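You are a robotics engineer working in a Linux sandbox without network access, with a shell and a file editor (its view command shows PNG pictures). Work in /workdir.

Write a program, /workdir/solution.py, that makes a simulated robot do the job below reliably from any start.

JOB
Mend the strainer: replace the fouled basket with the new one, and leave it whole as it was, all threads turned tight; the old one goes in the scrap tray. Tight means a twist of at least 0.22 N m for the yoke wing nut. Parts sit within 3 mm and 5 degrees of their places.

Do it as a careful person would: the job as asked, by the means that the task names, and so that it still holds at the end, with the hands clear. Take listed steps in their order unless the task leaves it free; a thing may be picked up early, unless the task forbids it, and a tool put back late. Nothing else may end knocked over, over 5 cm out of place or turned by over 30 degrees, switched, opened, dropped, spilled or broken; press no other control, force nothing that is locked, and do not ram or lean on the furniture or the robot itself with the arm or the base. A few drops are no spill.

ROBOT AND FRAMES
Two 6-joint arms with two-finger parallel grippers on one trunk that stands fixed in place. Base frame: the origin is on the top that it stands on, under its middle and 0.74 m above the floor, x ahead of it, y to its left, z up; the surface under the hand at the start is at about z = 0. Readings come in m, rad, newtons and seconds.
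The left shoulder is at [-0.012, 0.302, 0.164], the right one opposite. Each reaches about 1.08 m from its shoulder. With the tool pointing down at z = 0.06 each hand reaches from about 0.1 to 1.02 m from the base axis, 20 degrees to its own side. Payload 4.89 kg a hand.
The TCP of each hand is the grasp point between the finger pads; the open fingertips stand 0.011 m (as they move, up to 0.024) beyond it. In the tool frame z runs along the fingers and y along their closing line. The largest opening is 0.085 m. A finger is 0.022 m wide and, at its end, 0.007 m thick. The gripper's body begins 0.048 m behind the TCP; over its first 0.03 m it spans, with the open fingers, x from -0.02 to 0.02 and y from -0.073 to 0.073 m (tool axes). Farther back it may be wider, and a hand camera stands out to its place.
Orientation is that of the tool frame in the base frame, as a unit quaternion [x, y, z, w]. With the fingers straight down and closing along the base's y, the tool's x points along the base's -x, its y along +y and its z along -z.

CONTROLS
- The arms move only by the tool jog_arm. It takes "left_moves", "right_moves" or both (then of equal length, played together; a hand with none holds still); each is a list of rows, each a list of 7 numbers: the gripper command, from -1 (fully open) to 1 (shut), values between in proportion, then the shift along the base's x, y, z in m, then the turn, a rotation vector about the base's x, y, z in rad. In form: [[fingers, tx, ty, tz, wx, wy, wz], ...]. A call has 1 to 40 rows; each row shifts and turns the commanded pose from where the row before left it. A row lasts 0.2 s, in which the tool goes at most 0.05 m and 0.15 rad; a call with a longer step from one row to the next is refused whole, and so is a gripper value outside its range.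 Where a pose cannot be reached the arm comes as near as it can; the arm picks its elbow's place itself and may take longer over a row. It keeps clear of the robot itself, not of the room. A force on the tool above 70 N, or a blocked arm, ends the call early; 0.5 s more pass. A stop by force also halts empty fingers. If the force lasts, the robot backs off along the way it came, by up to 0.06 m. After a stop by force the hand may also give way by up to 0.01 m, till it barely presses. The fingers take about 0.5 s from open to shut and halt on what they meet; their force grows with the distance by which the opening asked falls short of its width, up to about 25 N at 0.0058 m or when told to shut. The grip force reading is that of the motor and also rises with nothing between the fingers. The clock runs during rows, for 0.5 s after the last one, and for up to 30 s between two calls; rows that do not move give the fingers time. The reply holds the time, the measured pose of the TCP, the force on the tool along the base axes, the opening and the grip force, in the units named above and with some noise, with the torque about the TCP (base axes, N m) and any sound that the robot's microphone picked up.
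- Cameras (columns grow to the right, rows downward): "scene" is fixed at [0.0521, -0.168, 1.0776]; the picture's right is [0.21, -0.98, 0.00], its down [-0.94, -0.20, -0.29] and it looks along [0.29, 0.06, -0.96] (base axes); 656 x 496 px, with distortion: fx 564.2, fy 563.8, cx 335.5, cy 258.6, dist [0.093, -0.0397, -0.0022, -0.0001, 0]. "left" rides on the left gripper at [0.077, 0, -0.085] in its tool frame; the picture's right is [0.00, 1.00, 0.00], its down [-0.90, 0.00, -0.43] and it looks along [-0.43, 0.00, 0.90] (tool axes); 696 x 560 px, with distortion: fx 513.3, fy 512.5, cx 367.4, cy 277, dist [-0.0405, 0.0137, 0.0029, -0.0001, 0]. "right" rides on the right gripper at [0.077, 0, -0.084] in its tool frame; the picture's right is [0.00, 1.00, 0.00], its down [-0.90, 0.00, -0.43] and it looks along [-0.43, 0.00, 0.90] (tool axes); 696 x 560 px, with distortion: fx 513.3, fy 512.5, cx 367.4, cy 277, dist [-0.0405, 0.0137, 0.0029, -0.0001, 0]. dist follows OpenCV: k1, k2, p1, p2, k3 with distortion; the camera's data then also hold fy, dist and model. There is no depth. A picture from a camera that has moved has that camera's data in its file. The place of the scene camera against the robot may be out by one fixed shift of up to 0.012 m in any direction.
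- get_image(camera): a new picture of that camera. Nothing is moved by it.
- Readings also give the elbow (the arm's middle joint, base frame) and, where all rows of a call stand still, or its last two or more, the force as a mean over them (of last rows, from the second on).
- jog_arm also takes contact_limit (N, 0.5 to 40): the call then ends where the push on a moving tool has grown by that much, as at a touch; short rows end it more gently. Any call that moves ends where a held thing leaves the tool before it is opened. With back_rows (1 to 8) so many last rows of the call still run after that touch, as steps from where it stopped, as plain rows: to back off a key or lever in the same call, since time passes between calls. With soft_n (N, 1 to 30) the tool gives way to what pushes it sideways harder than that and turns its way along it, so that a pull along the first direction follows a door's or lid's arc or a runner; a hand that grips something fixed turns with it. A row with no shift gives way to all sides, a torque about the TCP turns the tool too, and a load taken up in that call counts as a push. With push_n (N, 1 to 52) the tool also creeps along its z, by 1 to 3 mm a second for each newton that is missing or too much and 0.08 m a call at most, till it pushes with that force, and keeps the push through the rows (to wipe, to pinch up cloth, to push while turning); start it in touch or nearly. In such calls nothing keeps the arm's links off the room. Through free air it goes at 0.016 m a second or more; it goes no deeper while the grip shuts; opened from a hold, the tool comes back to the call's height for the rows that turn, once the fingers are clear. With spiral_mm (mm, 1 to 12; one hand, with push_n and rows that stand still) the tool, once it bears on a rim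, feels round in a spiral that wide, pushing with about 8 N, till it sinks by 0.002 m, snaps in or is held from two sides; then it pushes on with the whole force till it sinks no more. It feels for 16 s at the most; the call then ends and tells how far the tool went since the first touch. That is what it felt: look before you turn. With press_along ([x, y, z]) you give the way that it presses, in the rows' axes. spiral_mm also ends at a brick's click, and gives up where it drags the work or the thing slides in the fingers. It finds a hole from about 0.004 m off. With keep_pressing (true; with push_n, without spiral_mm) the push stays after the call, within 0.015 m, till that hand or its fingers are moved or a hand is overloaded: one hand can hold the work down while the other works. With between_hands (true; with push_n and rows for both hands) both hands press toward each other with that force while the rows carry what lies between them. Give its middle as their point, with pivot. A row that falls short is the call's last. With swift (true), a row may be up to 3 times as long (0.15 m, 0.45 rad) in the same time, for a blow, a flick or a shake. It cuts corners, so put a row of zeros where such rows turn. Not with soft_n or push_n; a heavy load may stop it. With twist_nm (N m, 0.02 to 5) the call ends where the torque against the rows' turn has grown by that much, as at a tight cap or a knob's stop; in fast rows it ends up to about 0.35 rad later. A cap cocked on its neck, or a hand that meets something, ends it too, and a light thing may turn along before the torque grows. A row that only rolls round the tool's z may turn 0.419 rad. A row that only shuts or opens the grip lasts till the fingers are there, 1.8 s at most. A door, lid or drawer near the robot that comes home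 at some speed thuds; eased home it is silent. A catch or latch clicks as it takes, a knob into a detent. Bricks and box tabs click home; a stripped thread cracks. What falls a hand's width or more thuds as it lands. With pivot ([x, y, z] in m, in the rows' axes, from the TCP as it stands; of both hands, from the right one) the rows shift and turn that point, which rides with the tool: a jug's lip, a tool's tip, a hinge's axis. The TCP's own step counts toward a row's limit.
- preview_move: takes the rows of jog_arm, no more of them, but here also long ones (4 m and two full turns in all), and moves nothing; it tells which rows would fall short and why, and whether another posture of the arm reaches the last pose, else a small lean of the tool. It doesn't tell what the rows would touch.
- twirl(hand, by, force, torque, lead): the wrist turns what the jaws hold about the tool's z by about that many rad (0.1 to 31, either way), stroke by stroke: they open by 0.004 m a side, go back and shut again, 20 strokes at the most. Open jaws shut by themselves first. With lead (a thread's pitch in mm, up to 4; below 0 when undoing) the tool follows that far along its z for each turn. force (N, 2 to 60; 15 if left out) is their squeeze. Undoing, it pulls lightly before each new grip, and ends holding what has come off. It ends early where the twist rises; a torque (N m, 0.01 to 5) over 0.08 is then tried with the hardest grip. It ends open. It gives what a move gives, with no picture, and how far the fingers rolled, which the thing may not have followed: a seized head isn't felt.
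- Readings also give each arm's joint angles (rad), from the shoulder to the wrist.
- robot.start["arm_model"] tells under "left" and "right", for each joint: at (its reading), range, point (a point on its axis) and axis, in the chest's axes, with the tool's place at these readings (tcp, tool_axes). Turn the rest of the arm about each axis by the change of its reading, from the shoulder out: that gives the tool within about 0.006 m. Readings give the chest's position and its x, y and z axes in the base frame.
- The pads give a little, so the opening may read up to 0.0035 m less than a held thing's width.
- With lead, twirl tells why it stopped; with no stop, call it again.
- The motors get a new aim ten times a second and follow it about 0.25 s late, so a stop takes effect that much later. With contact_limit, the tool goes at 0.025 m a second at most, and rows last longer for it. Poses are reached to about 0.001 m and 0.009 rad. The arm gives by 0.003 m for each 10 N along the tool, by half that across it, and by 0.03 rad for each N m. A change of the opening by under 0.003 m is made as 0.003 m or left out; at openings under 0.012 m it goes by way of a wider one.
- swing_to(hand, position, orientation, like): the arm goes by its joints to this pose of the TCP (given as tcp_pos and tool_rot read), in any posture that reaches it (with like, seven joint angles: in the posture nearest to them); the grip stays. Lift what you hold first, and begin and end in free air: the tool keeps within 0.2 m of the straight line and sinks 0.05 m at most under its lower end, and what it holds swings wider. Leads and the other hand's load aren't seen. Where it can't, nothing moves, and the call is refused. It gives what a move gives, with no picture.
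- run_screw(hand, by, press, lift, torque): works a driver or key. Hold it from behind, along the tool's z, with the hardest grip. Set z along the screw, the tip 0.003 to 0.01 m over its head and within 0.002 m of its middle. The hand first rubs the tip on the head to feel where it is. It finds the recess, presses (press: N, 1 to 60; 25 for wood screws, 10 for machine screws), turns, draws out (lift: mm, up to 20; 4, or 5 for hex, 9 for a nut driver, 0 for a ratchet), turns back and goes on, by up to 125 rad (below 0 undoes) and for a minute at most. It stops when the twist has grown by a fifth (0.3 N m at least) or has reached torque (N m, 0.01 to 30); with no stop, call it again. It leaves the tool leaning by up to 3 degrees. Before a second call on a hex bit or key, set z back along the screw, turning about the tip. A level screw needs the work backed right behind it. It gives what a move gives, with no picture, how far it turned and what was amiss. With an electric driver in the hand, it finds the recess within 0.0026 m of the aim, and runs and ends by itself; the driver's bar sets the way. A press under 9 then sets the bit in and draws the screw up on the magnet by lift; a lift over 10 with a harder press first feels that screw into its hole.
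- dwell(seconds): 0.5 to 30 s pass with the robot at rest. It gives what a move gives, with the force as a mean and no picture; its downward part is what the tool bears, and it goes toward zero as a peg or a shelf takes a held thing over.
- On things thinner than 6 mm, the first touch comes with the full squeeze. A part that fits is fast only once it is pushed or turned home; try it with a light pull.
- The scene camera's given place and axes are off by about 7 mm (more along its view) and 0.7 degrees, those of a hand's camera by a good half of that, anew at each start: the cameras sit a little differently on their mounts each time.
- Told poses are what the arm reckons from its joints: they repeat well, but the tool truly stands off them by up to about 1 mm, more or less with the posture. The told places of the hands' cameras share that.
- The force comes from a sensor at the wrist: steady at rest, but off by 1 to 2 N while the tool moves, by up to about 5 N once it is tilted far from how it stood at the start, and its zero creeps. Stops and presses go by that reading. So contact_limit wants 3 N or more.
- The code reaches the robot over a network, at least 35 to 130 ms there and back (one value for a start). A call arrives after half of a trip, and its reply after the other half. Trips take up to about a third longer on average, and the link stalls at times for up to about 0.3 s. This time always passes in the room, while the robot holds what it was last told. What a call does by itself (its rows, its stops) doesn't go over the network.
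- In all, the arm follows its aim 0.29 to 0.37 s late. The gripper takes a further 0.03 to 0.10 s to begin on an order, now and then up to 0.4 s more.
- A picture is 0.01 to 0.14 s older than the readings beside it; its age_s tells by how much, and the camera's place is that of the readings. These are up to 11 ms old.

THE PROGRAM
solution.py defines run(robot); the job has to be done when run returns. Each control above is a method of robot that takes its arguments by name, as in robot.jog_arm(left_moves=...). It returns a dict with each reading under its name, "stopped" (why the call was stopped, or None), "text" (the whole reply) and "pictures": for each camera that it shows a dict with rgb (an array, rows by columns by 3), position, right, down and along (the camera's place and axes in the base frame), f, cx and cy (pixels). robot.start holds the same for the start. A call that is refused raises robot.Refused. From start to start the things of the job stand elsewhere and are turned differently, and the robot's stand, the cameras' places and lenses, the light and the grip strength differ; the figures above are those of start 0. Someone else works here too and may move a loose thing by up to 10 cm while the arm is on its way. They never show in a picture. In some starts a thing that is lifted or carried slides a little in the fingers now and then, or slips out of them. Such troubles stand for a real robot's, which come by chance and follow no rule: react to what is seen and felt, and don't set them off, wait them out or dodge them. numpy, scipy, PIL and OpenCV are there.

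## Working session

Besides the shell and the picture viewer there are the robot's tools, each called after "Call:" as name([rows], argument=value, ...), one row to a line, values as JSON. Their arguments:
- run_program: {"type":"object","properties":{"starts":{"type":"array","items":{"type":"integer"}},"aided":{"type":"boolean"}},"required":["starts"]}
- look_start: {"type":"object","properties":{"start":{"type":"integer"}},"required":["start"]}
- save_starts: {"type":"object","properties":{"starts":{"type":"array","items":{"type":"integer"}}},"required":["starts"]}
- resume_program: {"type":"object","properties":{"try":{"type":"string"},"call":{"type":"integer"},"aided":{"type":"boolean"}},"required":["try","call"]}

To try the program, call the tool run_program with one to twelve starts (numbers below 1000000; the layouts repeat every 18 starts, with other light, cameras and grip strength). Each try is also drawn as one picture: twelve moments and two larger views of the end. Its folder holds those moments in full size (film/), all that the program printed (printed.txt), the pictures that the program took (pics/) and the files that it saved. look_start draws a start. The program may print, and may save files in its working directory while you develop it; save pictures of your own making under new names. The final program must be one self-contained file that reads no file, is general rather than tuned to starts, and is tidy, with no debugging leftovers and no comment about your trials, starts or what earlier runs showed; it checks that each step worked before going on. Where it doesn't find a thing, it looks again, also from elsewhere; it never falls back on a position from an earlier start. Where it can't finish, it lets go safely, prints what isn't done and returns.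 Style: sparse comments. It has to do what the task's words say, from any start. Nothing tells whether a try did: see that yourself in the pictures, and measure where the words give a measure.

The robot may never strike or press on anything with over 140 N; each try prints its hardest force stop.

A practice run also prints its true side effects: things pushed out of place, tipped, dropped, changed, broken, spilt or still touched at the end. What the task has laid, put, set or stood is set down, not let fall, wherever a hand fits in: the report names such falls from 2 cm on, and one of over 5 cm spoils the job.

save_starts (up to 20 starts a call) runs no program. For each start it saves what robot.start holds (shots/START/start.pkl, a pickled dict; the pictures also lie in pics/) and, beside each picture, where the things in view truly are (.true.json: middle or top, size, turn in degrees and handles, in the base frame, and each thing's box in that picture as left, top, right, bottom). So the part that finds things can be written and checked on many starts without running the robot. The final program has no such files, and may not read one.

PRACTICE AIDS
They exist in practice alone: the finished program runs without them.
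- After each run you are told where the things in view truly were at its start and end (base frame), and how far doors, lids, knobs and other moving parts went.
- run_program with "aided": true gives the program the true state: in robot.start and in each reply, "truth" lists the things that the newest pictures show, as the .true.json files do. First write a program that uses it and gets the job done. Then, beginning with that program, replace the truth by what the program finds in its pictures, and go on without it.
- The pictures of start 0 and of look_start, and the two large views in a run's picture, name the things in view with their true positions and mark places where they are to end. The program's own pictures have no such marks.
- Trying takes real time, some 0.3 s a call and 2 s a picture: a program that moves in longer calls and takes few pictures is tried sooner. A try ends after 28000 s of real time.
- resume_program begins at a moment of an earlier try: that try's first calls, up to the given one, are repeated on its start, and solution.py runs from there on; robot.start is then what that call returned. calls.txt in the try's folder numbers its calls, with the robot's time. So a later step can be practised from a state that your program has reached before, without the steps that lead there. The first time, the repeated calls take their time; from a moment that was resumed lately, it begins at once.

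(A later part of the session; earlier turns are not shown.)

View /workdir/pics/a.png

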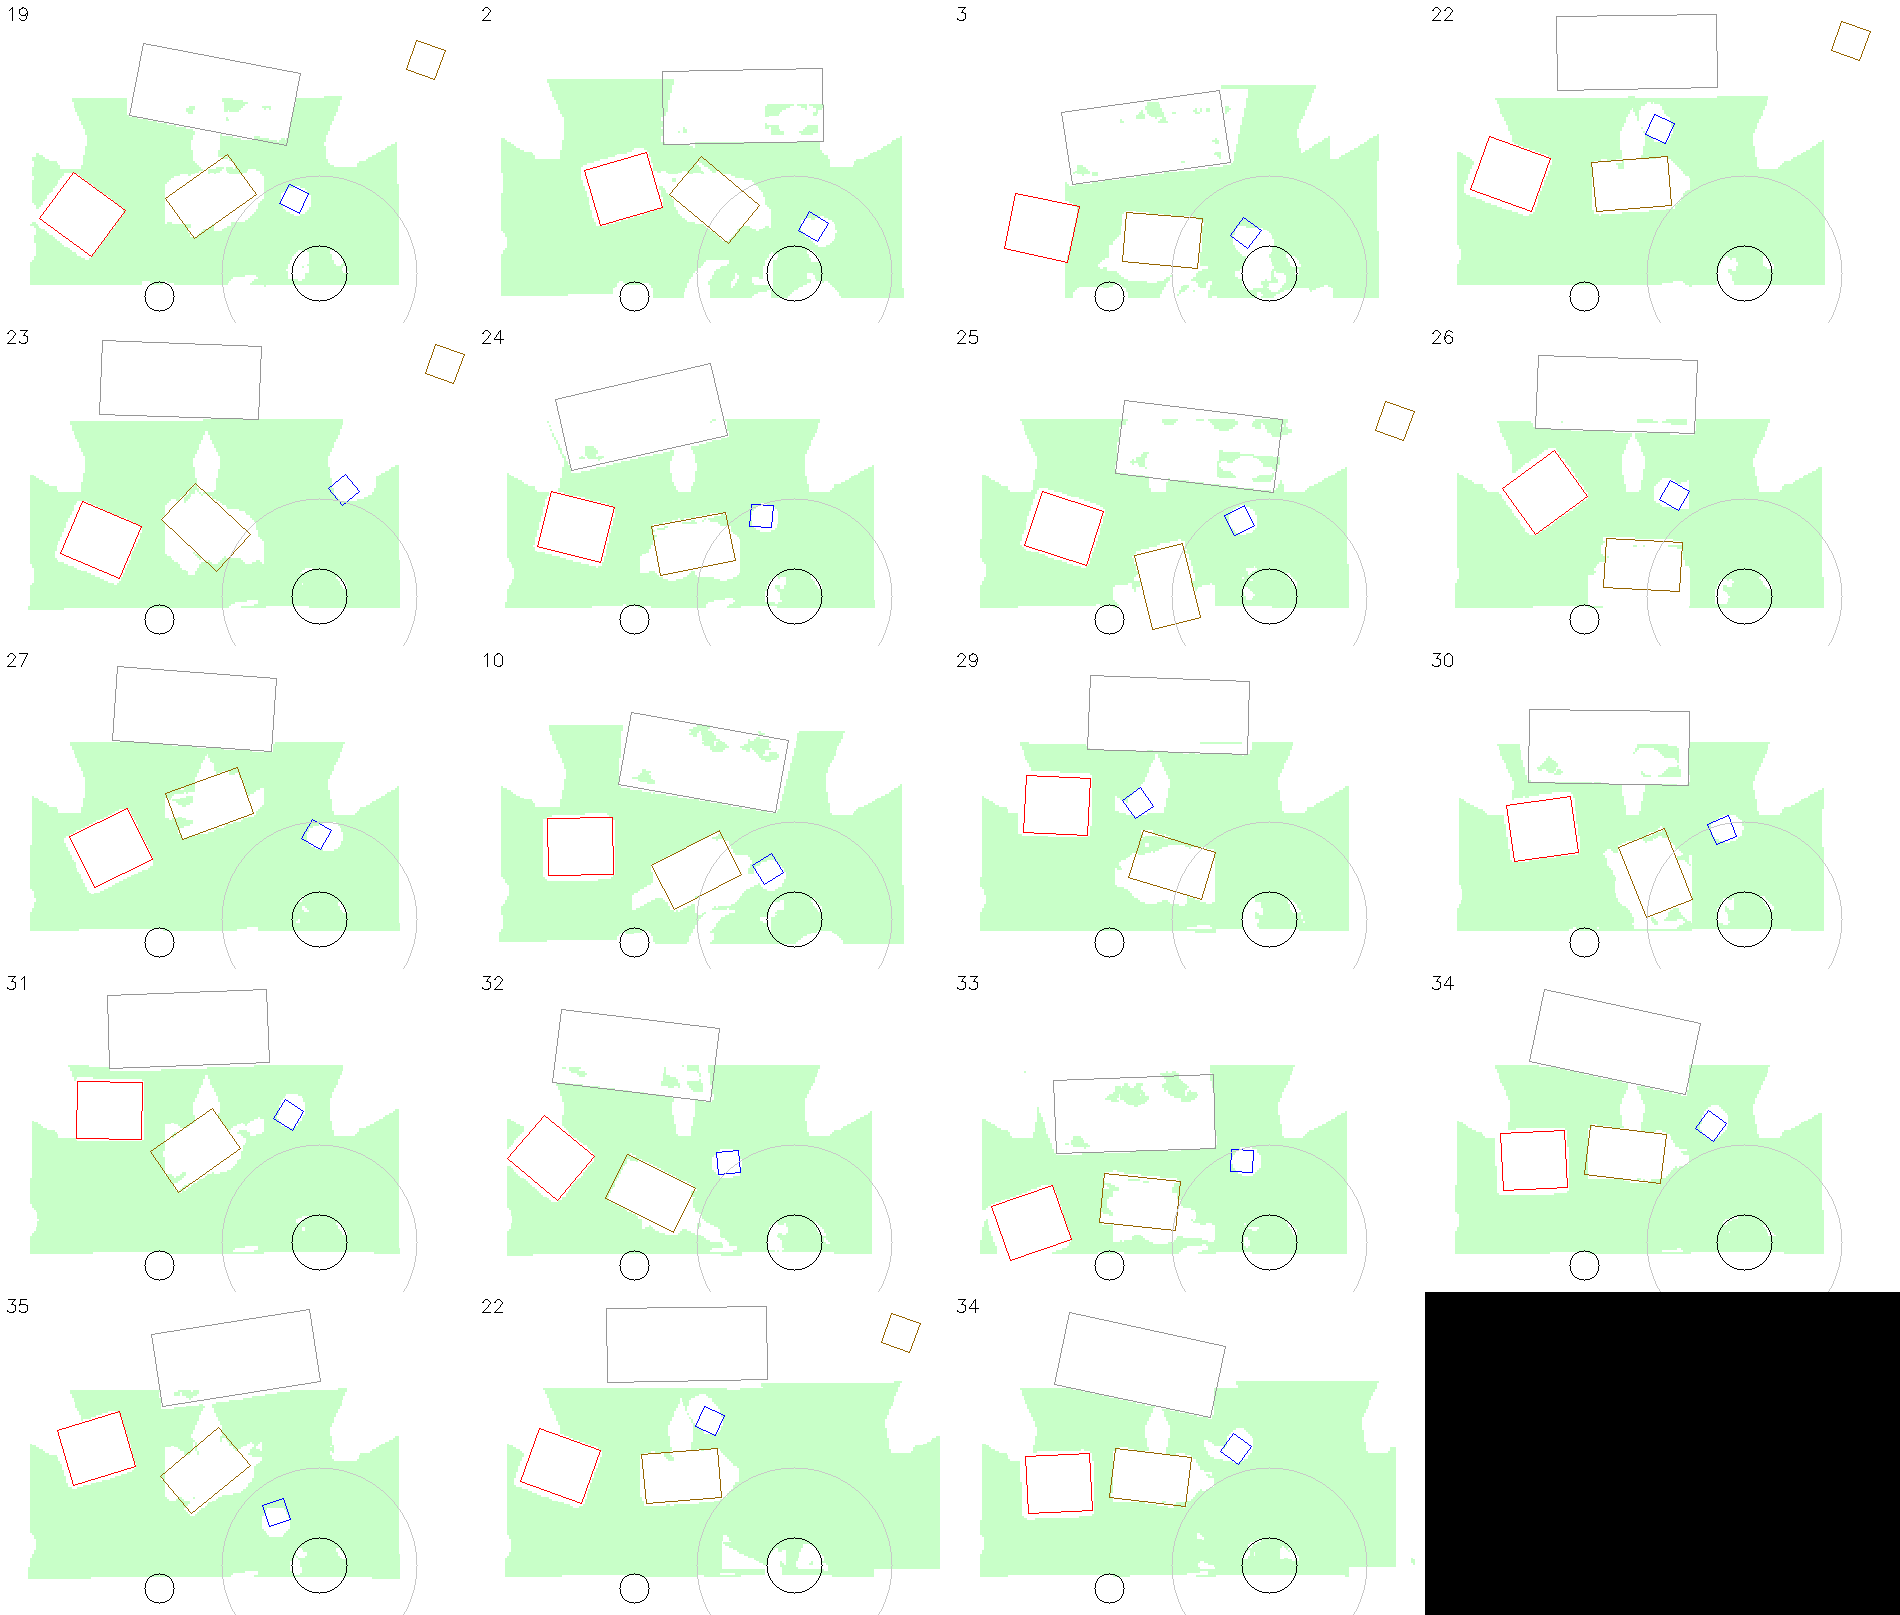

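```bash
cd /workdir && ls && ls src dev && wc -l src/* && cat dev/t13.py
```

```text
build.py
dev
pics
runs
shots
solution.py
src
start0
dev:
D.pkl
base.py
c_job_old1.py
core.py
crop.py
dims.py
lay.py
layouts.pkl
mont.py
o0
o1
pk.py
sub.py
t1.py
t10.py
t11.py
t12.py
t13.py
t2.py
t3.py
t4.py
t5.py
t7.py
t8.py
t9.py
vd.py
vv.py

src:
a_vision.py
b_arm.py
c_job.py
z_dev.py
  392 src/a_vision.py
  151 src/b_arm.py
  616 src/c_job.py
   86 src/z_dev.py
 1245 total
import sys,pickle,glob,types
sys.path.insert(0,'/workdir/dev')
exec(''.join(open(f'/workdir/src/{n}.py').read() for n in ('a_vision','b_arm','c_job')))
import t10
L=t10.L; ims=[]
st=pickle.load(open('/workdir/shots/0/start.pkl','rb'))
for d in sorted(glob.glob('/workdir/runs/01[123]_start*'),key=lambda d:int(d.split('start')[1])%18):
    s=int(d.split('start')[1]); T=L[s%18]
    j=Job(types.SimpleNamespace(start=st))
    for f in sorted(glob.glob(d+'/v*.pkl'))[:2]:
        D=pickle.load(open(f,'rb')); v=View(D['pic'],j.camera,Body(fingers(D['width']),D['pos'],Rot.from_quat(D['quat']).as_matrix()))
        if j.camera.table is None: j.camera.table=np.median(v.chroma[:373].reshape(-1,2),0)
        j.map_table(v)
    j.mapped|=(GRID[...,0]>0.05)&(GRID[...,0]<0.5)&(GRID[...,1]<0.45)
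    B=lambda sh,n:Body(sh,[*T[n]['centre'][:2],0],turn(0,0,np.radians(T[n]['yaw'])))
    j.place_pot(B(POT,'strainer pot')); j.tray=B(TRAY,'scrap tray'); j.new.body=B(BASKET,'new basket')
    for p in j.parts[:5]: p.body=j.seat(p)
    ex=[]; line=f'{s%18}:'
    for p in [*j.parts[:4],j.new]:
        if p is j.new: j.old.seated=False; j.old.body.p=j.tray.p.copy()
        spot=j.free_spot(p); line+=f' {j.arm.least_swing:.2f}/{j.room(spot):.3f}'
        p.body=Body(p.shape,spot); p.seated=False; ex.append((spot,np.ptp(p.shape.corners[:,0])/2))
    bare=np.zeros((240,120),bool); bare[12:]=(j.mapped&~j.taken)[:228]
    im=t10.base(s,bare)
    for k,(q,r) in enumerate(ex): cv2.circle(im,t10.px(q),int(r*t10.S),(200,0,200) if k<4 else (255,0,0),2)
    ims.append(im); print(line)
ims+=[ims[0]*0]*(20-len(ims))
cv2.imwrite('/workdir/pics/a.png',np.vstack([np.hstack(ims[i:i+4]) for i in range(0,20,4)]))
```

```bash
cd /workdir && cat src/c_job.py
```

```text
# ---------------------------------------------------------------- the job

CARRY = 0.208
PITCH = 1.25 * MM
THREAD = 8 * MM
TIGHT = 0.42
FOUND, CERTAIN = 0.3, 0.42
FLAT = (0.004, 0.004, 0, 0, 0, 0.1)
CELL = 0.005
GRID = np.stack(np.meshgrid(np.arange(0.0, 0.6, CELL), np.arange(-0.74, 0.48, CELL), [0]), -1)[:, :, 0]
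SURVEY = [(0.28, -0.12), (0.28, 0.16), (0.29, -0.34), (0.30, -0.56), (0.20, -0.12), (0.36, -0.12), (0.22, 0.1)]
HAND_BALLS = np.array([(0.08, 0, -0.095, 0.028), (0, 0.05, -0.062, 0.026), (0, -0.05, -0.062, 0.026),
                       (0, 0, -0.08, 0.036), (0, 0, -0.13, 0.045), (0, 0, -0.2, 0.06)])

# A grip across the part's y, where it is width wide, with the fingertips tip above its foot.
Grip = namedtuple('Grip', 'width opening tip')
BY_HUB, BY_BAR, BY_KNOB = Grip(0.018, 0.056, 0.002), Grip(0.022, 0.045, 0.002), Grip(0.048, 0.07, 0.02)
BY_TAB, BY_BODY = Grip(0.008, 0.03, 0.099), Grip(0.057, 0.08, 0.064)


class Part:
    """A loose part. seat: its place on the pot; entry: the height at which it meets the pot on the way there."""

    def __init__(self, name, shape, seat, entry, grip):
        self.name, self.shape, self.grip = name, shape, grip
        self.seat, self.entry = np.array(seat) * MM, entry * MM
        self.body = None
        self.seated, self.lost = True, False

    def grasp(self, spin, pitch=0.0):
        """The tool pose that grips the part."""
        R = self.body.R @ pointing(spin, pitch)
        return self.body.world(UP * (self.grip.tip + 0.012)) - (fingertip(self.grip.width) - 0.012) * R[:, 2], R

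    def free_body(self, play):
        """A copy of its body for a fit; the lid's turn cannot be seen."""
        return Body(self.shape, self.body.p, self.body.R, np.multiply(play, [1, 1, 1, 1, 1, self.shape is not LID]))


def best(*bodies):
    return max(bodies, key=lambda body: body.score)


class Job:
    def __init__(self, robot):
        self.robot, self.arm, self.camera = robot, Arm(robot, 'right'), Camera()
        self.nuts = [Part('wing nut', NUT, (x, 0, 171), STUD_TOP, BY_HUB) for x in (STUD_X, -STUD_X)]
        self.yoke = Part('yoke', YOKE, (0, 0, 159), STUD_TOP, BY_BAR)
        self.lid = Part('lid', LID, (0, 0, 119), 125, BY_KNOB)
        self.old = Part('fouled basket', FOULED, (0, 0, 24), 125, BY_TAB)
        self.new = Part('new basket', BASKET, (0, 0, 24), 125, BY_TAB)
        self.new.seated = False
        self.parts = [*self.nuts, self.yoke, self.lid, self.old, self.new]
        self.pot = self.tray = self.held = self.in_hand = None
        self.studs = []
        self.mapped, self.taken = np.zeros((2, *GRID.shape[:2]), bool)

    # ---- looking

    def look(self):
        arm = self.arm
        picture = self.robot.get_image(camera=arm.side)['pictures'][arm.side]
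        if self.held:
            p, R = self.in_hand
            self.held.body = Body(self.held.shape, arm.p + arm.R @ p, arm.R @ R)
        return View(picture, self.camera, Body(fingers(arm.width), arm.p, arm.R))

    def overlook(self, spot):
        """A view straight down on a spot of the table, or from as near to that as the shoulder allows."""
        R = pointing(0, np.arctan2(0.43, 0.9))
        self.go(*self.arm.swung(np.r_[spot[:2], 0.45] - R @ [0.077, 0, -0.084], R), None if self.held else 0.085)
        return self.look()

    def map_table(self, view, cells=True):
        """Notes which of these cells of the table the view shows, and which of those are not bare."""
        shown = np.zeros(self.mapped.size, np.uint8)
        shown[view.visible(GRID.reshape(-1, 3), [view.hand, self.held.body] if self.held else [view.hand])] = 1
        pixels = view.project(GRID)
        shown = cells & view.inside(pixels) & (cv2.erode(shown.reshape(self.mapped.shape), np.ones((7, 7))) > 0)
        self.mapped |= shown
        self.taken |= shown & (view.sample(view.clutter[None], 0, pixels) > 0)

    def room(self, points):
        """How far the bare table reaches round each point."""
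        bare = cv2.medianBlur((self.mapped & ~self.taken).astype(np.uint8), 3)
        x, y = np.moveaxis(np.round((points - GRID[0, 0])[..., :2] / CELL).astype(int), -1, 0)
        return cv2.distanceTransform(bare, cv2.DIST_L2, 5)[y.clip(0, len(GRID) - 1), x.clip(0, len(GRID[0]) - 1)] * CELL

    def bodies(self, *left_out):
        return [part.body for part in self.parts if part.body and part not in left_out]

    def around(self, part):
        """The bodies that may hide a part."""
        in_pot = part.seated and part.seat[2] < 0.1
        return self.bodies(part) + ([Body(BORE, self.pot.p), *self.studs] if in_pot else [self.pot])

    def seat(self, part):
        """Where the part belongs on the pot."""
        a, b = (stud.p for stud in self.studs)
        if part.entry < 0.15:
            a, b = self.pot.world([(STUD_X * MM, 0, 0), (-STUD_X * MM, 0, 0)])
        p = (a + b) / 2 + (a - b) * part.seat[0] / (2 * STUD_X * MM) + UP * part.seat[2]
        return Body(part.shape, p, turn(0, 0, heading(a - b)), FLAT)

    def place_pot(self, pot):
        for part in self.parts:
            if part.seated and part.body:
                part.body.p, part.body.R = pot.world(self.pot.local(part.body.p)), pot.R @ self.pot.R.T @ part.body.R
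        self.pot = pot
        self.studs = [Body(STUD, pot.world([x * MM, 0, 0]), pot.R, (0.5 * MM, 0.5 * MM, 0, 0, 0, 0))
                      for x in (STUD_X, -STUD_X)]

    def see_pot(self, view):
        pot = self.pot.moved()
        refine([view], [pot], self.bodies(), reach=3)
        if pot.score < 0.25:
            pot = search(view, self.pot, 0.12, 0.7, others=[self.held.body] if self.held else [])
            if pot.score < 0.25:
                raise Trouble('the pot is not in sight')
        self.place_pot(pot)
        refine([view], self.studs, self.bodies(), reach=1.5)

    def see_tray(self, view):
        tray = search(view, self.tray, 0.15, PI / 2, others=[self.pot, *self.bodies()])
        if tray.score > FOUND:
            self.tray = tray
        return tray.score > FOUND

    def see(self, view, part, radius):
        """Updates an upright part's pose from a view, looking within a radius if it is not where it was."""
        others, guess = self.around(part), part.free_body(FLAT)
        body = guess.moved()
        refine([view], [body], others, reach=4)
        body.score *= min(1.0, view.tint(body, others) / 0.7)
        stayed = body.score > 0.2 and norm(body.p - guess.p) < 0.003
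        if body.score < CERTAIN:
            other = search(view, guess, radius, 0 if part is self.lid else PI / 2, others=others)
            if other.score > max(FOUND, body.score + 0.05 * stayed):
                body = other
        if stayed or body.score > FOUND:
            part.body = body
        return part.body is body

    def see_held(self, view):
        """Measures how the held part sits in the fingers."""
        part, arm = self.held, self.arm
        guess = part.free_body((0.003, 0.001, 0.003, 0.005, 0.05, 0.1))
        body = guess.moved()
        refine([view], [body], reach=5)
        for axis in (UP, arm.R[:, 1]) if part.shape is NUT else (arm.R[:, 1],):
            if body.score < CERTAIN:
                body = best(body, search(view, guess, 0.02, 0.6, axis))
        if body.score < 0.25:
            raise Trouble(f'the {part.name} is not seen in the fingers')
        # One picture tells the distance poorly, so a small change of height is not believed.
        rise = guess.middle[2] - body.middle[2]
        if abs(rise) < 0.002:
            ray = body.middle - view.p
            body = body.moved(ray * rise / ray[2])
        part.body = body
        self.in_hand = (body.p - arm.p) @ arm.R, arm.R.T @ body.R

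    def survey(self):
        """Finds the strainer, the new basket and the tray, and calibrates the camera on the strainer."""
        found = {shape: Body(shape, np.zeros(3)) for shape in (STRAINER, BASKET, TRAY)}
        for i, spot in enumerate(SURVEY):
            view = self.overlook(spot)
            if self.camera.table is None:
                self.camera.table = np.median(view.chroma[:view.size[1] * 2 // 3].reshape(-1, 2), axis=0)
            self.map_table(view)
            for shape, known in found.items():
                if known.score < CERTAIN:
                    guess = Body(shape, [*view.p[:2], 0], play=(0.01, 0.01, 0.003, 0, 0, 0.2))
                    found[shape] = best(known, search(view, guess, 0.38, PI / 2))
            known = [body for body in found.values() if body.score > FOUND]
            if i >= 3 and len(known) == 3:
                break
            self.arm.mind(np.vstack([np.zeros(3), *(body.world(body.shape.corners) for body in known)]))
            self.arm.least_swing += 0.1
        else:
            raise Trouble('the strainer, the new basket and the tray were not all found')
        for body in known:
            body.p[2] = 0
        self.new.body, self.tray = found[BASKET], found[TRAY]
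        self.calibrate(found[STRAINER])

    def calibrate(self, strainer):
        strainer.play = np.array(FLAT)
        views = []
        for quarter, side, z in ((1.5, 0.02, 0.31), (0.5, -0.02, 0.25), (-0.5, -0.03, 0.28), (-1.5, 0.02, 0.24)):
            R = pointing(self.arm.swing(strainer.p) - quarter * PI / 2)
            self.go(strainer.p + UP * z + R[:, 1] * side, R)
            views.append(self.look())
        self.camera.bias = np.mean([view.told_p - view.hand.p for view in views], axis=0) * [1, 1, 0]
        camera_play = np.array([0.003, 0.003, 0.006, 0.006, 0.006, 0.006])
        refine(views, [strainer], reach=14, camera_play=camera_play)
        self.place_pot(Body(POT, strainer.p, strainer.R, FLAT))
        shown = [*self.nuts, self.yoke, self.lid]
        for part in shown:
            part.body = self.seat(part)
            part.body = part.free_body(FLAT)
        refine(views, [self.pot, *(part.body for part in shown)], reach=4, camera_play=camera_play)
        if min(self.yoke.body.score, self.lid.body.score) < FOUND:
            raise Trouble('the strainer is not where it was seen')
        self.place_pot(self.pot)
        self.lid.body.R = self.pot.R

    def find(self, part):
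        """Looks all over the table for the part."""
        for spot in [part.body.p, *SURVEY]:
            if self.see(self.overlook(spot), part, 0.5):
                part.lost = False
                return
        raise Trouble(f'the {part.name} is not to be found')

    # ---- planning

    def obstacles(self, part, points):
        """Points of the things that stand about, save the part; points names the kind."""
        return np.vstack([body.world(getattr(body.shape, points))
                          for body in (self.pot, self.tray, *self.bodies(part, self.held))])

    def go(self, p, R, opening=None):
        """Travels to a pose above everything, or directly if it is close by."""
        arm = self.arm
        if opening:
            arm.open_to(opening)
        if self.pot:
            arm.mind(self.obstacles(None, 'corners'))
        hang = 0.025
        if self.held:
            hang = max(hang, -((self.held.shape.corners @ self.in_hand[1].T + self.in_hand[0]) @ R[2]).min())
        near = norm((p - arm.p)[:2]) < 0.03 and norm(rotvec(R @ arm.R.T)) < 0.3
        arm.move(*([(p, R)] if near else arm.route(p, R, min(CARRY + hang, 0.345))))

    def crowding(self, p, R, part, points):
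        """A cost for bringing the hand close to these points, or its camera over cluttered table."""
        side = part.grip.opening / 2
        balls = np.vstack([HAND_BALLS, *((0, s * (side + out), z, r) for s in (1, -1)
                                         for out, z, r in ((0.002, 0.01, 0.01), (0.012, -0.02, 0.018)))])
        centres = balls[:, :3] @ R.T + p
        gap = (norm(points[:, None] - centres) - balls[:, 3]).min()
        return 150 * max(0.0, 0.02 - gap) + 20 * max(0.0, 0.035 - self.room(centres[0]))

    def pick(self, poses, part, cost=lambda p, R: 0.0, on_pot=False):
        """The index of the best tool pose that is in reach and clear of other things, or None."""
        arm, points = self.arm, self.obstacles(part, 'points')[::5]
        arm.mind(self.obstacles(None, 'corners'))
        ranks = {}
        for i, (p, R) in enumerate(poses):
            crowding = 0 if on_pot else self.crowding(p, R, part, points)
            if abs(arm.roll(p, R)) < 2.95 and arm.swing(p, R) > arm.least_swing and crowding < 3.5:
                ranks[i] = cost(p, R) + crowding + 0.1 * abs(arm.roll(p, R)) + 2 * R[:2, 2] @ R[:2, 2]
        for i in sorted(ranks, key=ranks.get)[:25]:
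            p, R = poses[i]
            if arm.reaches([*arm.route(p + UP * 0.08, R, 0.25)[1::2], (p, R)]):
                return i
        return None

    def free_spot(self, part):
        """A bare place on the table for the part, with room for the hand."""
        arm, size = self.arm, 0.5 * np.ptp(part.shape.corners[:, 0])
        arm.mind(self.obstacles(part, 'corners'))

        def distance(point):
            return norm(GRID[..., :2] - point[:2])

        margins = [self.room(GRID) - max(size + 0.02, 0.06), distance(self.pot.p) - 0.15 - size / 2,
                   distance(self.tray.p) - 0.14 - size / 2, distance(arm.base) - 0.26, 0.78 - distance(arm.base),
                   distance(arm.base * [1, -1]) - 0.2, distance(np.zeros(2)) - 0.17, 0.43 - GRID[..., 0],
                   GRID[..., 0] - 0.14, GRID[..., 1] + 0.62, 0.3 * (arm.swing(GRID) - arm.least_swing - 0.03)]
        for other in self.parts:
            if other is not part and not other.seated:
                tall = max(other.shape.middle[2], part.shape.middle[2]) > 0.04
                ends = other.body.world(np.outer([-1, 0, 1], [0.05 * (other is self.yoke), 0, 0]))
                margins += [distance(end) - 0.05 - 0.035 * tall - 0.025 * (other is self.lid) - size for end in ends]
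        merit = np.minimum(np.min(margins, axis=0), 0.015) - 0.02 * distance(self.pot.p)
        return GRID.reshape(-1, 3)[merit.argmax()]

    # ---- gripping and letting go

    def choose_grasp(self, part, cost):
        """Spin and pitch of the hand. A basket too near the arm's base is taken by its body, the hand leaning."""
        ways = [(part.grip, [(0, 0), (PI, 0)])]
        if part.shape in (BASKET, FOULED):
            leaning = [(k * PI / 8, pitch) for k in range(16) for pitch in (0, -0.3, -0.55, -0.8)]
            ways = [(BY_TAB, ways[0][1]), (BY_BODY, leaning)][:2 - part.seated]
        for part.grip, choices in ways:
            i = self.pick([part.grasp(*choice) for choice in choices], part, cost, part.seated)
            if i is not None:
                return choices[i]
        raise Trouble(f'the {part.name} is out of reach')

    def seize(self, part, cost=lambda p, R: 0.0, skew=lambda p, R: 0.0):
        """Closes the fingers on the part, looking at it anew at each height on the way down."""
        arm = self.arm
        if part.lost:
            self.find(part)
        part.body = part.body or self.seat(part)
        spin, pitch = self.choose_grasp(part, cost)
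        spin += skew(*part.grasp(spin))
        p, R = part.grasp(spin, pitch)
        tall = 0.03 * (part.grip is BY_BODY)
        rises = [max(0.035, 0.21 - p[2])] if part.seated else [0.235 - p[2], 0.035 + tall]
        for rise, leeway in [*((rise, 0.02) for rise in rises), (0, 0.004)]:
            if rise:
                self.go(p + UP * rise, R, part.grip.opening)
            else:
                arm.move((np.r_[p[:2], arm.aim_p[2]], R))
                if arm.feel(p[2], 5):
                    raise Trouble(f'the fingers met something beside the {part.name}')
            view, yaw = self.look(), part.body.yaw
            if part.seated:
                self.see_pot(view)
            if not self.see(view, part, 0.012 if part.seated else 0.12) and (part.shape is NUT or not part.seated):
                part.lost = not part.seated
                raise Trouble(f'the {part.name} is not where it was')
            spin -= PI * round(wrap(part.body.yaw - yaw) / PI)
            p, R = part.grasp(spin, pitch)
            if norm((p - arm.p)[:2]) > leeway or norm(rotvec(R @ arm.R.T)) > 0.35:
                raise Trouble(f'the {part.name} has moved')
        arm.move((p, R))
        self.in_hand = (part.body.p - arm.p) @ R * [1, 0, 1], R.T @ part.body.R
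        arm.send([arm.open_to(0)])
        if not self.grips(part):
            raise Trouble(f'the fingers missed the {part.name}')

    def grips(self, part):
        return abs(self.arm.width - part.grip.width) < 0.004

    def check_grip(self):
        if not self.grips(self.held):
            raise Trouble(f'the {self.held.name} has left the fingers')

    def lift(self, part):
        """Draws the gripped part off the pot or the table."""
        way = max(part.entry - part.body.p[2], 0) * part.seated + 0.008
        self.held = part
        if self.arm.feel(self.arm.p[2] + way, 9):
            self.check_grip()
            self.held = None
            raise Trouble(f'the {part.name} does not come free')
        part.seated = False

    def take(self, part):
        """Picks the part up with the hand upright, first moving it to a better place if need be."""
        if self.held is not part:
            self.seize(part)
            self.lift(part)
        if part.grip is BY_BODY:
            self.park(part)
            self.seize(part)
            self.lift(part)

    def holding_at(self, body):
        """The tool pose that puts the held part where that body is."""
        p, R = self.in_hand
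        return body.p - body.R @ R.T @ p, body.R @ R.T

    def let_go(self, body):
        """Opens, backs off and checks that the part stays where that body is."""
        arm, part = self.arm, self.held
        arm.send([arm.open_to(part.grip.opening)])
        self.held, part.body = None, body
        arm.move(arm.above(max(arm.p[2] + 0.04 + 0.03 * (part.grip is BY_BODY), 0.215 * part.seated)))
        view = self.look()
        if part.seated:
            self.see_pot(view)
        if not self.see(view, part, 0.02):
            part.lost = not part.seated
            raise Trouble(f'the {part.name} did not stay where it was put')

    def hover(self, part, spot):
        """Carries the part to above a spot and looks; gives the pose that it is to have there, and the view."""
        arm = self.arm
        places = [Body(part.shape, spot, turn(0, 0, yaw)) for yaw in np.arange(12) * PI / 6]
        i = self.pick([self.holding_at(body) for body in places], part,
                      lambda p, R: 0.05 * norm(rotvec(R @ arm.R.T)))
        if i is None:
            self.taken |= norm(GRID - spot) < 0.02
            raise Trouble(f'the place for the {part.name} is out of reach')
        self.go(*self.holding_at(places[i].moved(UP * CARRY)))
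        self.check_grip()
        view = self.look()
        self.see_held(view)
        return places[i], view

    def set_down(self, part, place):
        arm = self.arm
        self.go(*self.holding_at(place.moved(UP * 0.05)))
        self.check_grip()
        self.see_held(self.look())
        p, R = self.holding_at(place)
        arm.move((p + UP * 0.03, R), (p + UP * 0.012, R), step=0.015)
        touched = arm.feel(p[2] - 0.005, 3.5)
        self.check_grip()
        if not touched or arm.p[2] > p[2] + 0.005:
            self.taken |= norm(GRID - place.p) < 0.02
            raise Trouble(f'the {part.name} does not come to rest where it should')
        self.let_go(place)

    def park(self, part):
        spot = self.free_spot(part)
        room = self.room(spot)
        place, view = self.hover(part, spot)
        self.map_table(view, norm(GRID - spot) < 0.045)
        if self.room(spot) < min(room, 0.04):
            raise Trouble(f'the place for the {part.name} is no longer free')
        self.set_down(part, place)

    def fit(self, part):
        """Puts the held part in its place on the pot; where it stops short of that, it feels round for the way in."""
        arm, nut = self.arm, part.shape is NUT
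        turns = [turn(0, 0, a) for a in (np.arange(16) * PI / 8 if nut else (0, PI))]
        poses = [self.holding_at(self.seat(part).moved(spin=spin)) for spin in turns]
        i = self.pick(poses, part, lambda p, R: abs(arm.roll(p, R) + 2) if nut else norm(rotvec(R @ poses[0][1].T)), True)
        if i is None:
            raise Trouble(f'the place of the {part.name} is out of reach')
        rest = part.seat[2] + THREAD * nut
        for _ in range(3):
            p, R = self.holding_at(self.seat(part).moved(UP * (CARRY - part.seat[2]), turns[i]))
            self.go(p + R @ [-0.012, 0.02, 0], R)
            self.check_grip()
            view = self.look()
            self.see_held(view)
            self.see_pot(view)
            place = self.seat(part).moved(UP * (rest - part.seat[2]), turns[i])
            p, R = self.holding_at(place)
            if norm((p - arm.p)[:2]) > 0.035:
                continue
            over = p[2] + part.entry + 0.004 - rest
            arm.move(*[(np.r_[p[:2], arm.p[2]], R)] * 2, (np.r_[p[:2], over], R), step=0.02)
            arm.feel(p[2] - 0.003)
            if arm.p[2] > p[2] + 0.0025 and part is not self.new and self.grips(part):
                arm.send([arm.row()] * 2, push_n=6, spiral_mm=3)
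            self.check_grip()
            if arm.p[2] < p[2] + 0.0025 or arm.feel(over, 9):
                self.check_grip()
                part.seated = True
                return self.let_go(place)
        raise Trouble(f'the {part.name} does not go into its place')

    # ---- threads

    def regrip(self, nut, angle):
        """Opens, turns the wrist back by an angle and grips the nut again, giving way to any sideways push."""
        arm = self.arm
        shift = np.clip(arm.read('contact_force') * 0.1 * MM, -MM, MM)
        shift[2] = nut.grasp(0)[0][2] - arm.aim_p[2]
        rows = [arm.open_to(nut.grip.opening), *arm.spin(angle), arm.row(shift), arm.open_to(0)]
        if arm.send(rows) or not self.grips(nut):
            raise Trouble('the fingers missed the wing nut')

    def threaded(self):
        """Whether the gripped nut resists a light pull; if it does not, it is left lifted a little."""
        arm = self.arm
        start = arm.aim_p[2]
        held = arm.feel(start + 0.005, 5) and arm.p[2] < start + 0.004
        if held:
            arm.send(arm.rows([arm.above(start)]))
        return held

    def seize_nut(self, nut, low, high):
        """Grips a nut on its stud with the wrist's roll between low and high; the hub allows a little skew."""
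        def excess(p, R):
            roll = self.arm.roll(p, R)
            return roll - np.clip(roll, low, high)

        self.seize(nut, lambda p, R: 10 * abs(excess(p, R)), excess)

    def unscrew(self, nut):
        arm = self.arm
        self.seize_nut(nut, 0.3, 2.85)
        for _ in range(24):
            if arm.send(arm.spin(PI, PITCH / 2), twist_nm=1.2):
                raise Trouble('the wing nut does not turn')
            nut.body.p[2] = min(nut.body.p[2] + PITCH / 2, nut.seat[2] + THREAD)
            if nut.body.p[2] > nut.seat[2] + THREAD - 0.2 * MM and not self.threaded():
                return self.lift(nut)
            self.regrip(nut, -PI)
        raise Trouble('the wing nut does not come off')

    def screw_down(self, nut):
        arm = self.arm
        self.seize_nut(nut, -2.85, -0.3)
        caught = False
        for _ in range(24):
            left = nut.body.p[2] - nut.seat[2]
            push = [arm.row((0, 0, -MM))] * (not caught)
            if arm.send(push + arm.spin(-PI, -PITCH / 2, 0.4 if left > 1.5 * MM else 0.25), twist_nm=0.15):
                if left > 2.5 * MM:
                    raise Trouble('the wing nut binds on its thread')
                nut.body.p[2] = nut.seat[2]
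                return
            if not caught:
                start = arm.aim_p[2]
                caught = self.threaded()
                if not caught:
                    arm.feel(start)
            nut.body.p[2] = max(nut.body.p[2] - caught * PITCH / 2, nut.seat[2])
            self.regrip(nut, PI)
        raise Trouble('the wing nut does not run down')

    def tighten(self, nut):
        arm = self.arm
        self.seize_nut(nut, -2.85, 0.3)
        while arm.read('joint angles')[6] < 2.9:
            twist = arm.read('moment')[2]
            if twist > TIGHT:
                return
            if arm.send(arm.spin(-np.clip((TIGHT + 0.04 - twist) / 1.6, 0.04, 0.25), step=0.1)):
                break
        raise Trouble('the wing nut does not get tight')

    def leave(self, nut):
        arm = self.arm
        arm.send([arm.open_to(nut.grip.opening)])
        arm.move(arm.above(arm.p[2] + 0.035))
        view = self.look()
        self.see_pot(view)
        if not self.see(view, nut, 0.004) or norm(nut.body.p - self.seat(nut).p) > 0.002:
            raise Trouble('the wing nut is not down on the yoke')

    # ---- steps

    def remove(self, part):
        if self.held is not part:
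            if part.shape is NUT and part.seated:
                self.unscrew(part)
            else:
                self.take(part)
        self.park(part)

    def in_tray(self, part):
        return max(abs(self.tray.local(part.body.middle)[:2])) < 0.05

    def scrap(self, part):
        if not part.seated and self.held is not part:
            view = self.overlook(part.body.p)
            self.see_tray(view)
            part.lost = not self.see(view, part, 0.15)
            if not part.lost and self.in_tray(part):
                return
        self.take(part)
        place, view = self.hover(part, np.r_[self.tray.p[:2], 0.004])
        if not self.see_tray(view) and not self.see_tray(self.overlook(self.tray.p)):
            raise Trouble('the tray is not in sight')
        if norm((self.tray.p - place.p)[:2]) > 0.02:
            raise Trouble('the tray has moved')
        self.set_down(part, place)

    def install(self, part):
        if not part.seated:
            self.take(part)
            self.fit(part)
        if part.shape is NUT:
            self.screw_down(part)
            self.leave(part)

    def fasten(self, nut):
        self.tighten(nut)
        self.leave(nut)

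    def recover(self):
        """Gets the hand clear after a trouble, keeping a part that is still in it."""
        arm = self.arm
        if self.held and not self.grips(self.held):
            self.held.lost, self.held.seated, self.held = True, False, None
        if not self.held:
            arm.send([arm.open_to(min(arm.width + 0.02, 0.085))])
        if arm.p[2] < 0.25:
            arm.feel(arm.p[2] + 0.04, 12)

    def attempt(self, action, *parts):
        for tries_left in range(5, -1, -1):
            try:
                return action(*parts)
            except (Trouble, self.robot.Refused) as trouble:
                print(f'{action.__name__}: {trouble}')
                self.recover()
                if not tries_left:
                    raise

    def steps(self):
        outer = [*self.nuts, self.yoke, self.lid]
        return [('find the parts', self.survey),
                *((f'take off the {part.name}', self.remove, part) for part in outer),
                ('put the fouled basket in the tray', self.scrap, self.old),
                *((f'put on the {part.name}', self.install, part) for part in [self.new, *outer[::-1]]),
                *(('tighten the wing nut', self.fasten, nut) for nut in self.nuts[::-1]),
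                ('check that the fouled basket is in the tray', self.scrap, self.old)]

    def clear_start(self):
        """Swings the left arm out of the way and draws the right hand in."""
        left, arm = Arm(self.robot, 'left'), self.arm
        left.send(left.rows([(np.array([x, y, 0.34]), DOWN) for x, y in ((0.34, 0.42), (0.28, 0.66), (0.06, 0.75))]))
        arm.now = left.now
        reach = turn(0, 0, arm.swing(arm.p))[:, 0]
        arm.move((arm.p - reach * max(0.0, arm.p[0] - 0.4) / reach[0] + UP * (0.34 - arm.p[2]), DOWN))

    def run(self):
        self.clear_start()
        steps = self.steps()
        try:
            while steps:
                self.attempt(*steps[0][1:])
                steps.pop(0)
        except (Trouble, self.robot.Refused):
            print('Not done:', '; '.join(step[0] for step in steps))
        self.arm.move(self.arm.above(0.33))


def run(robot):
    Job(robot).run()
```

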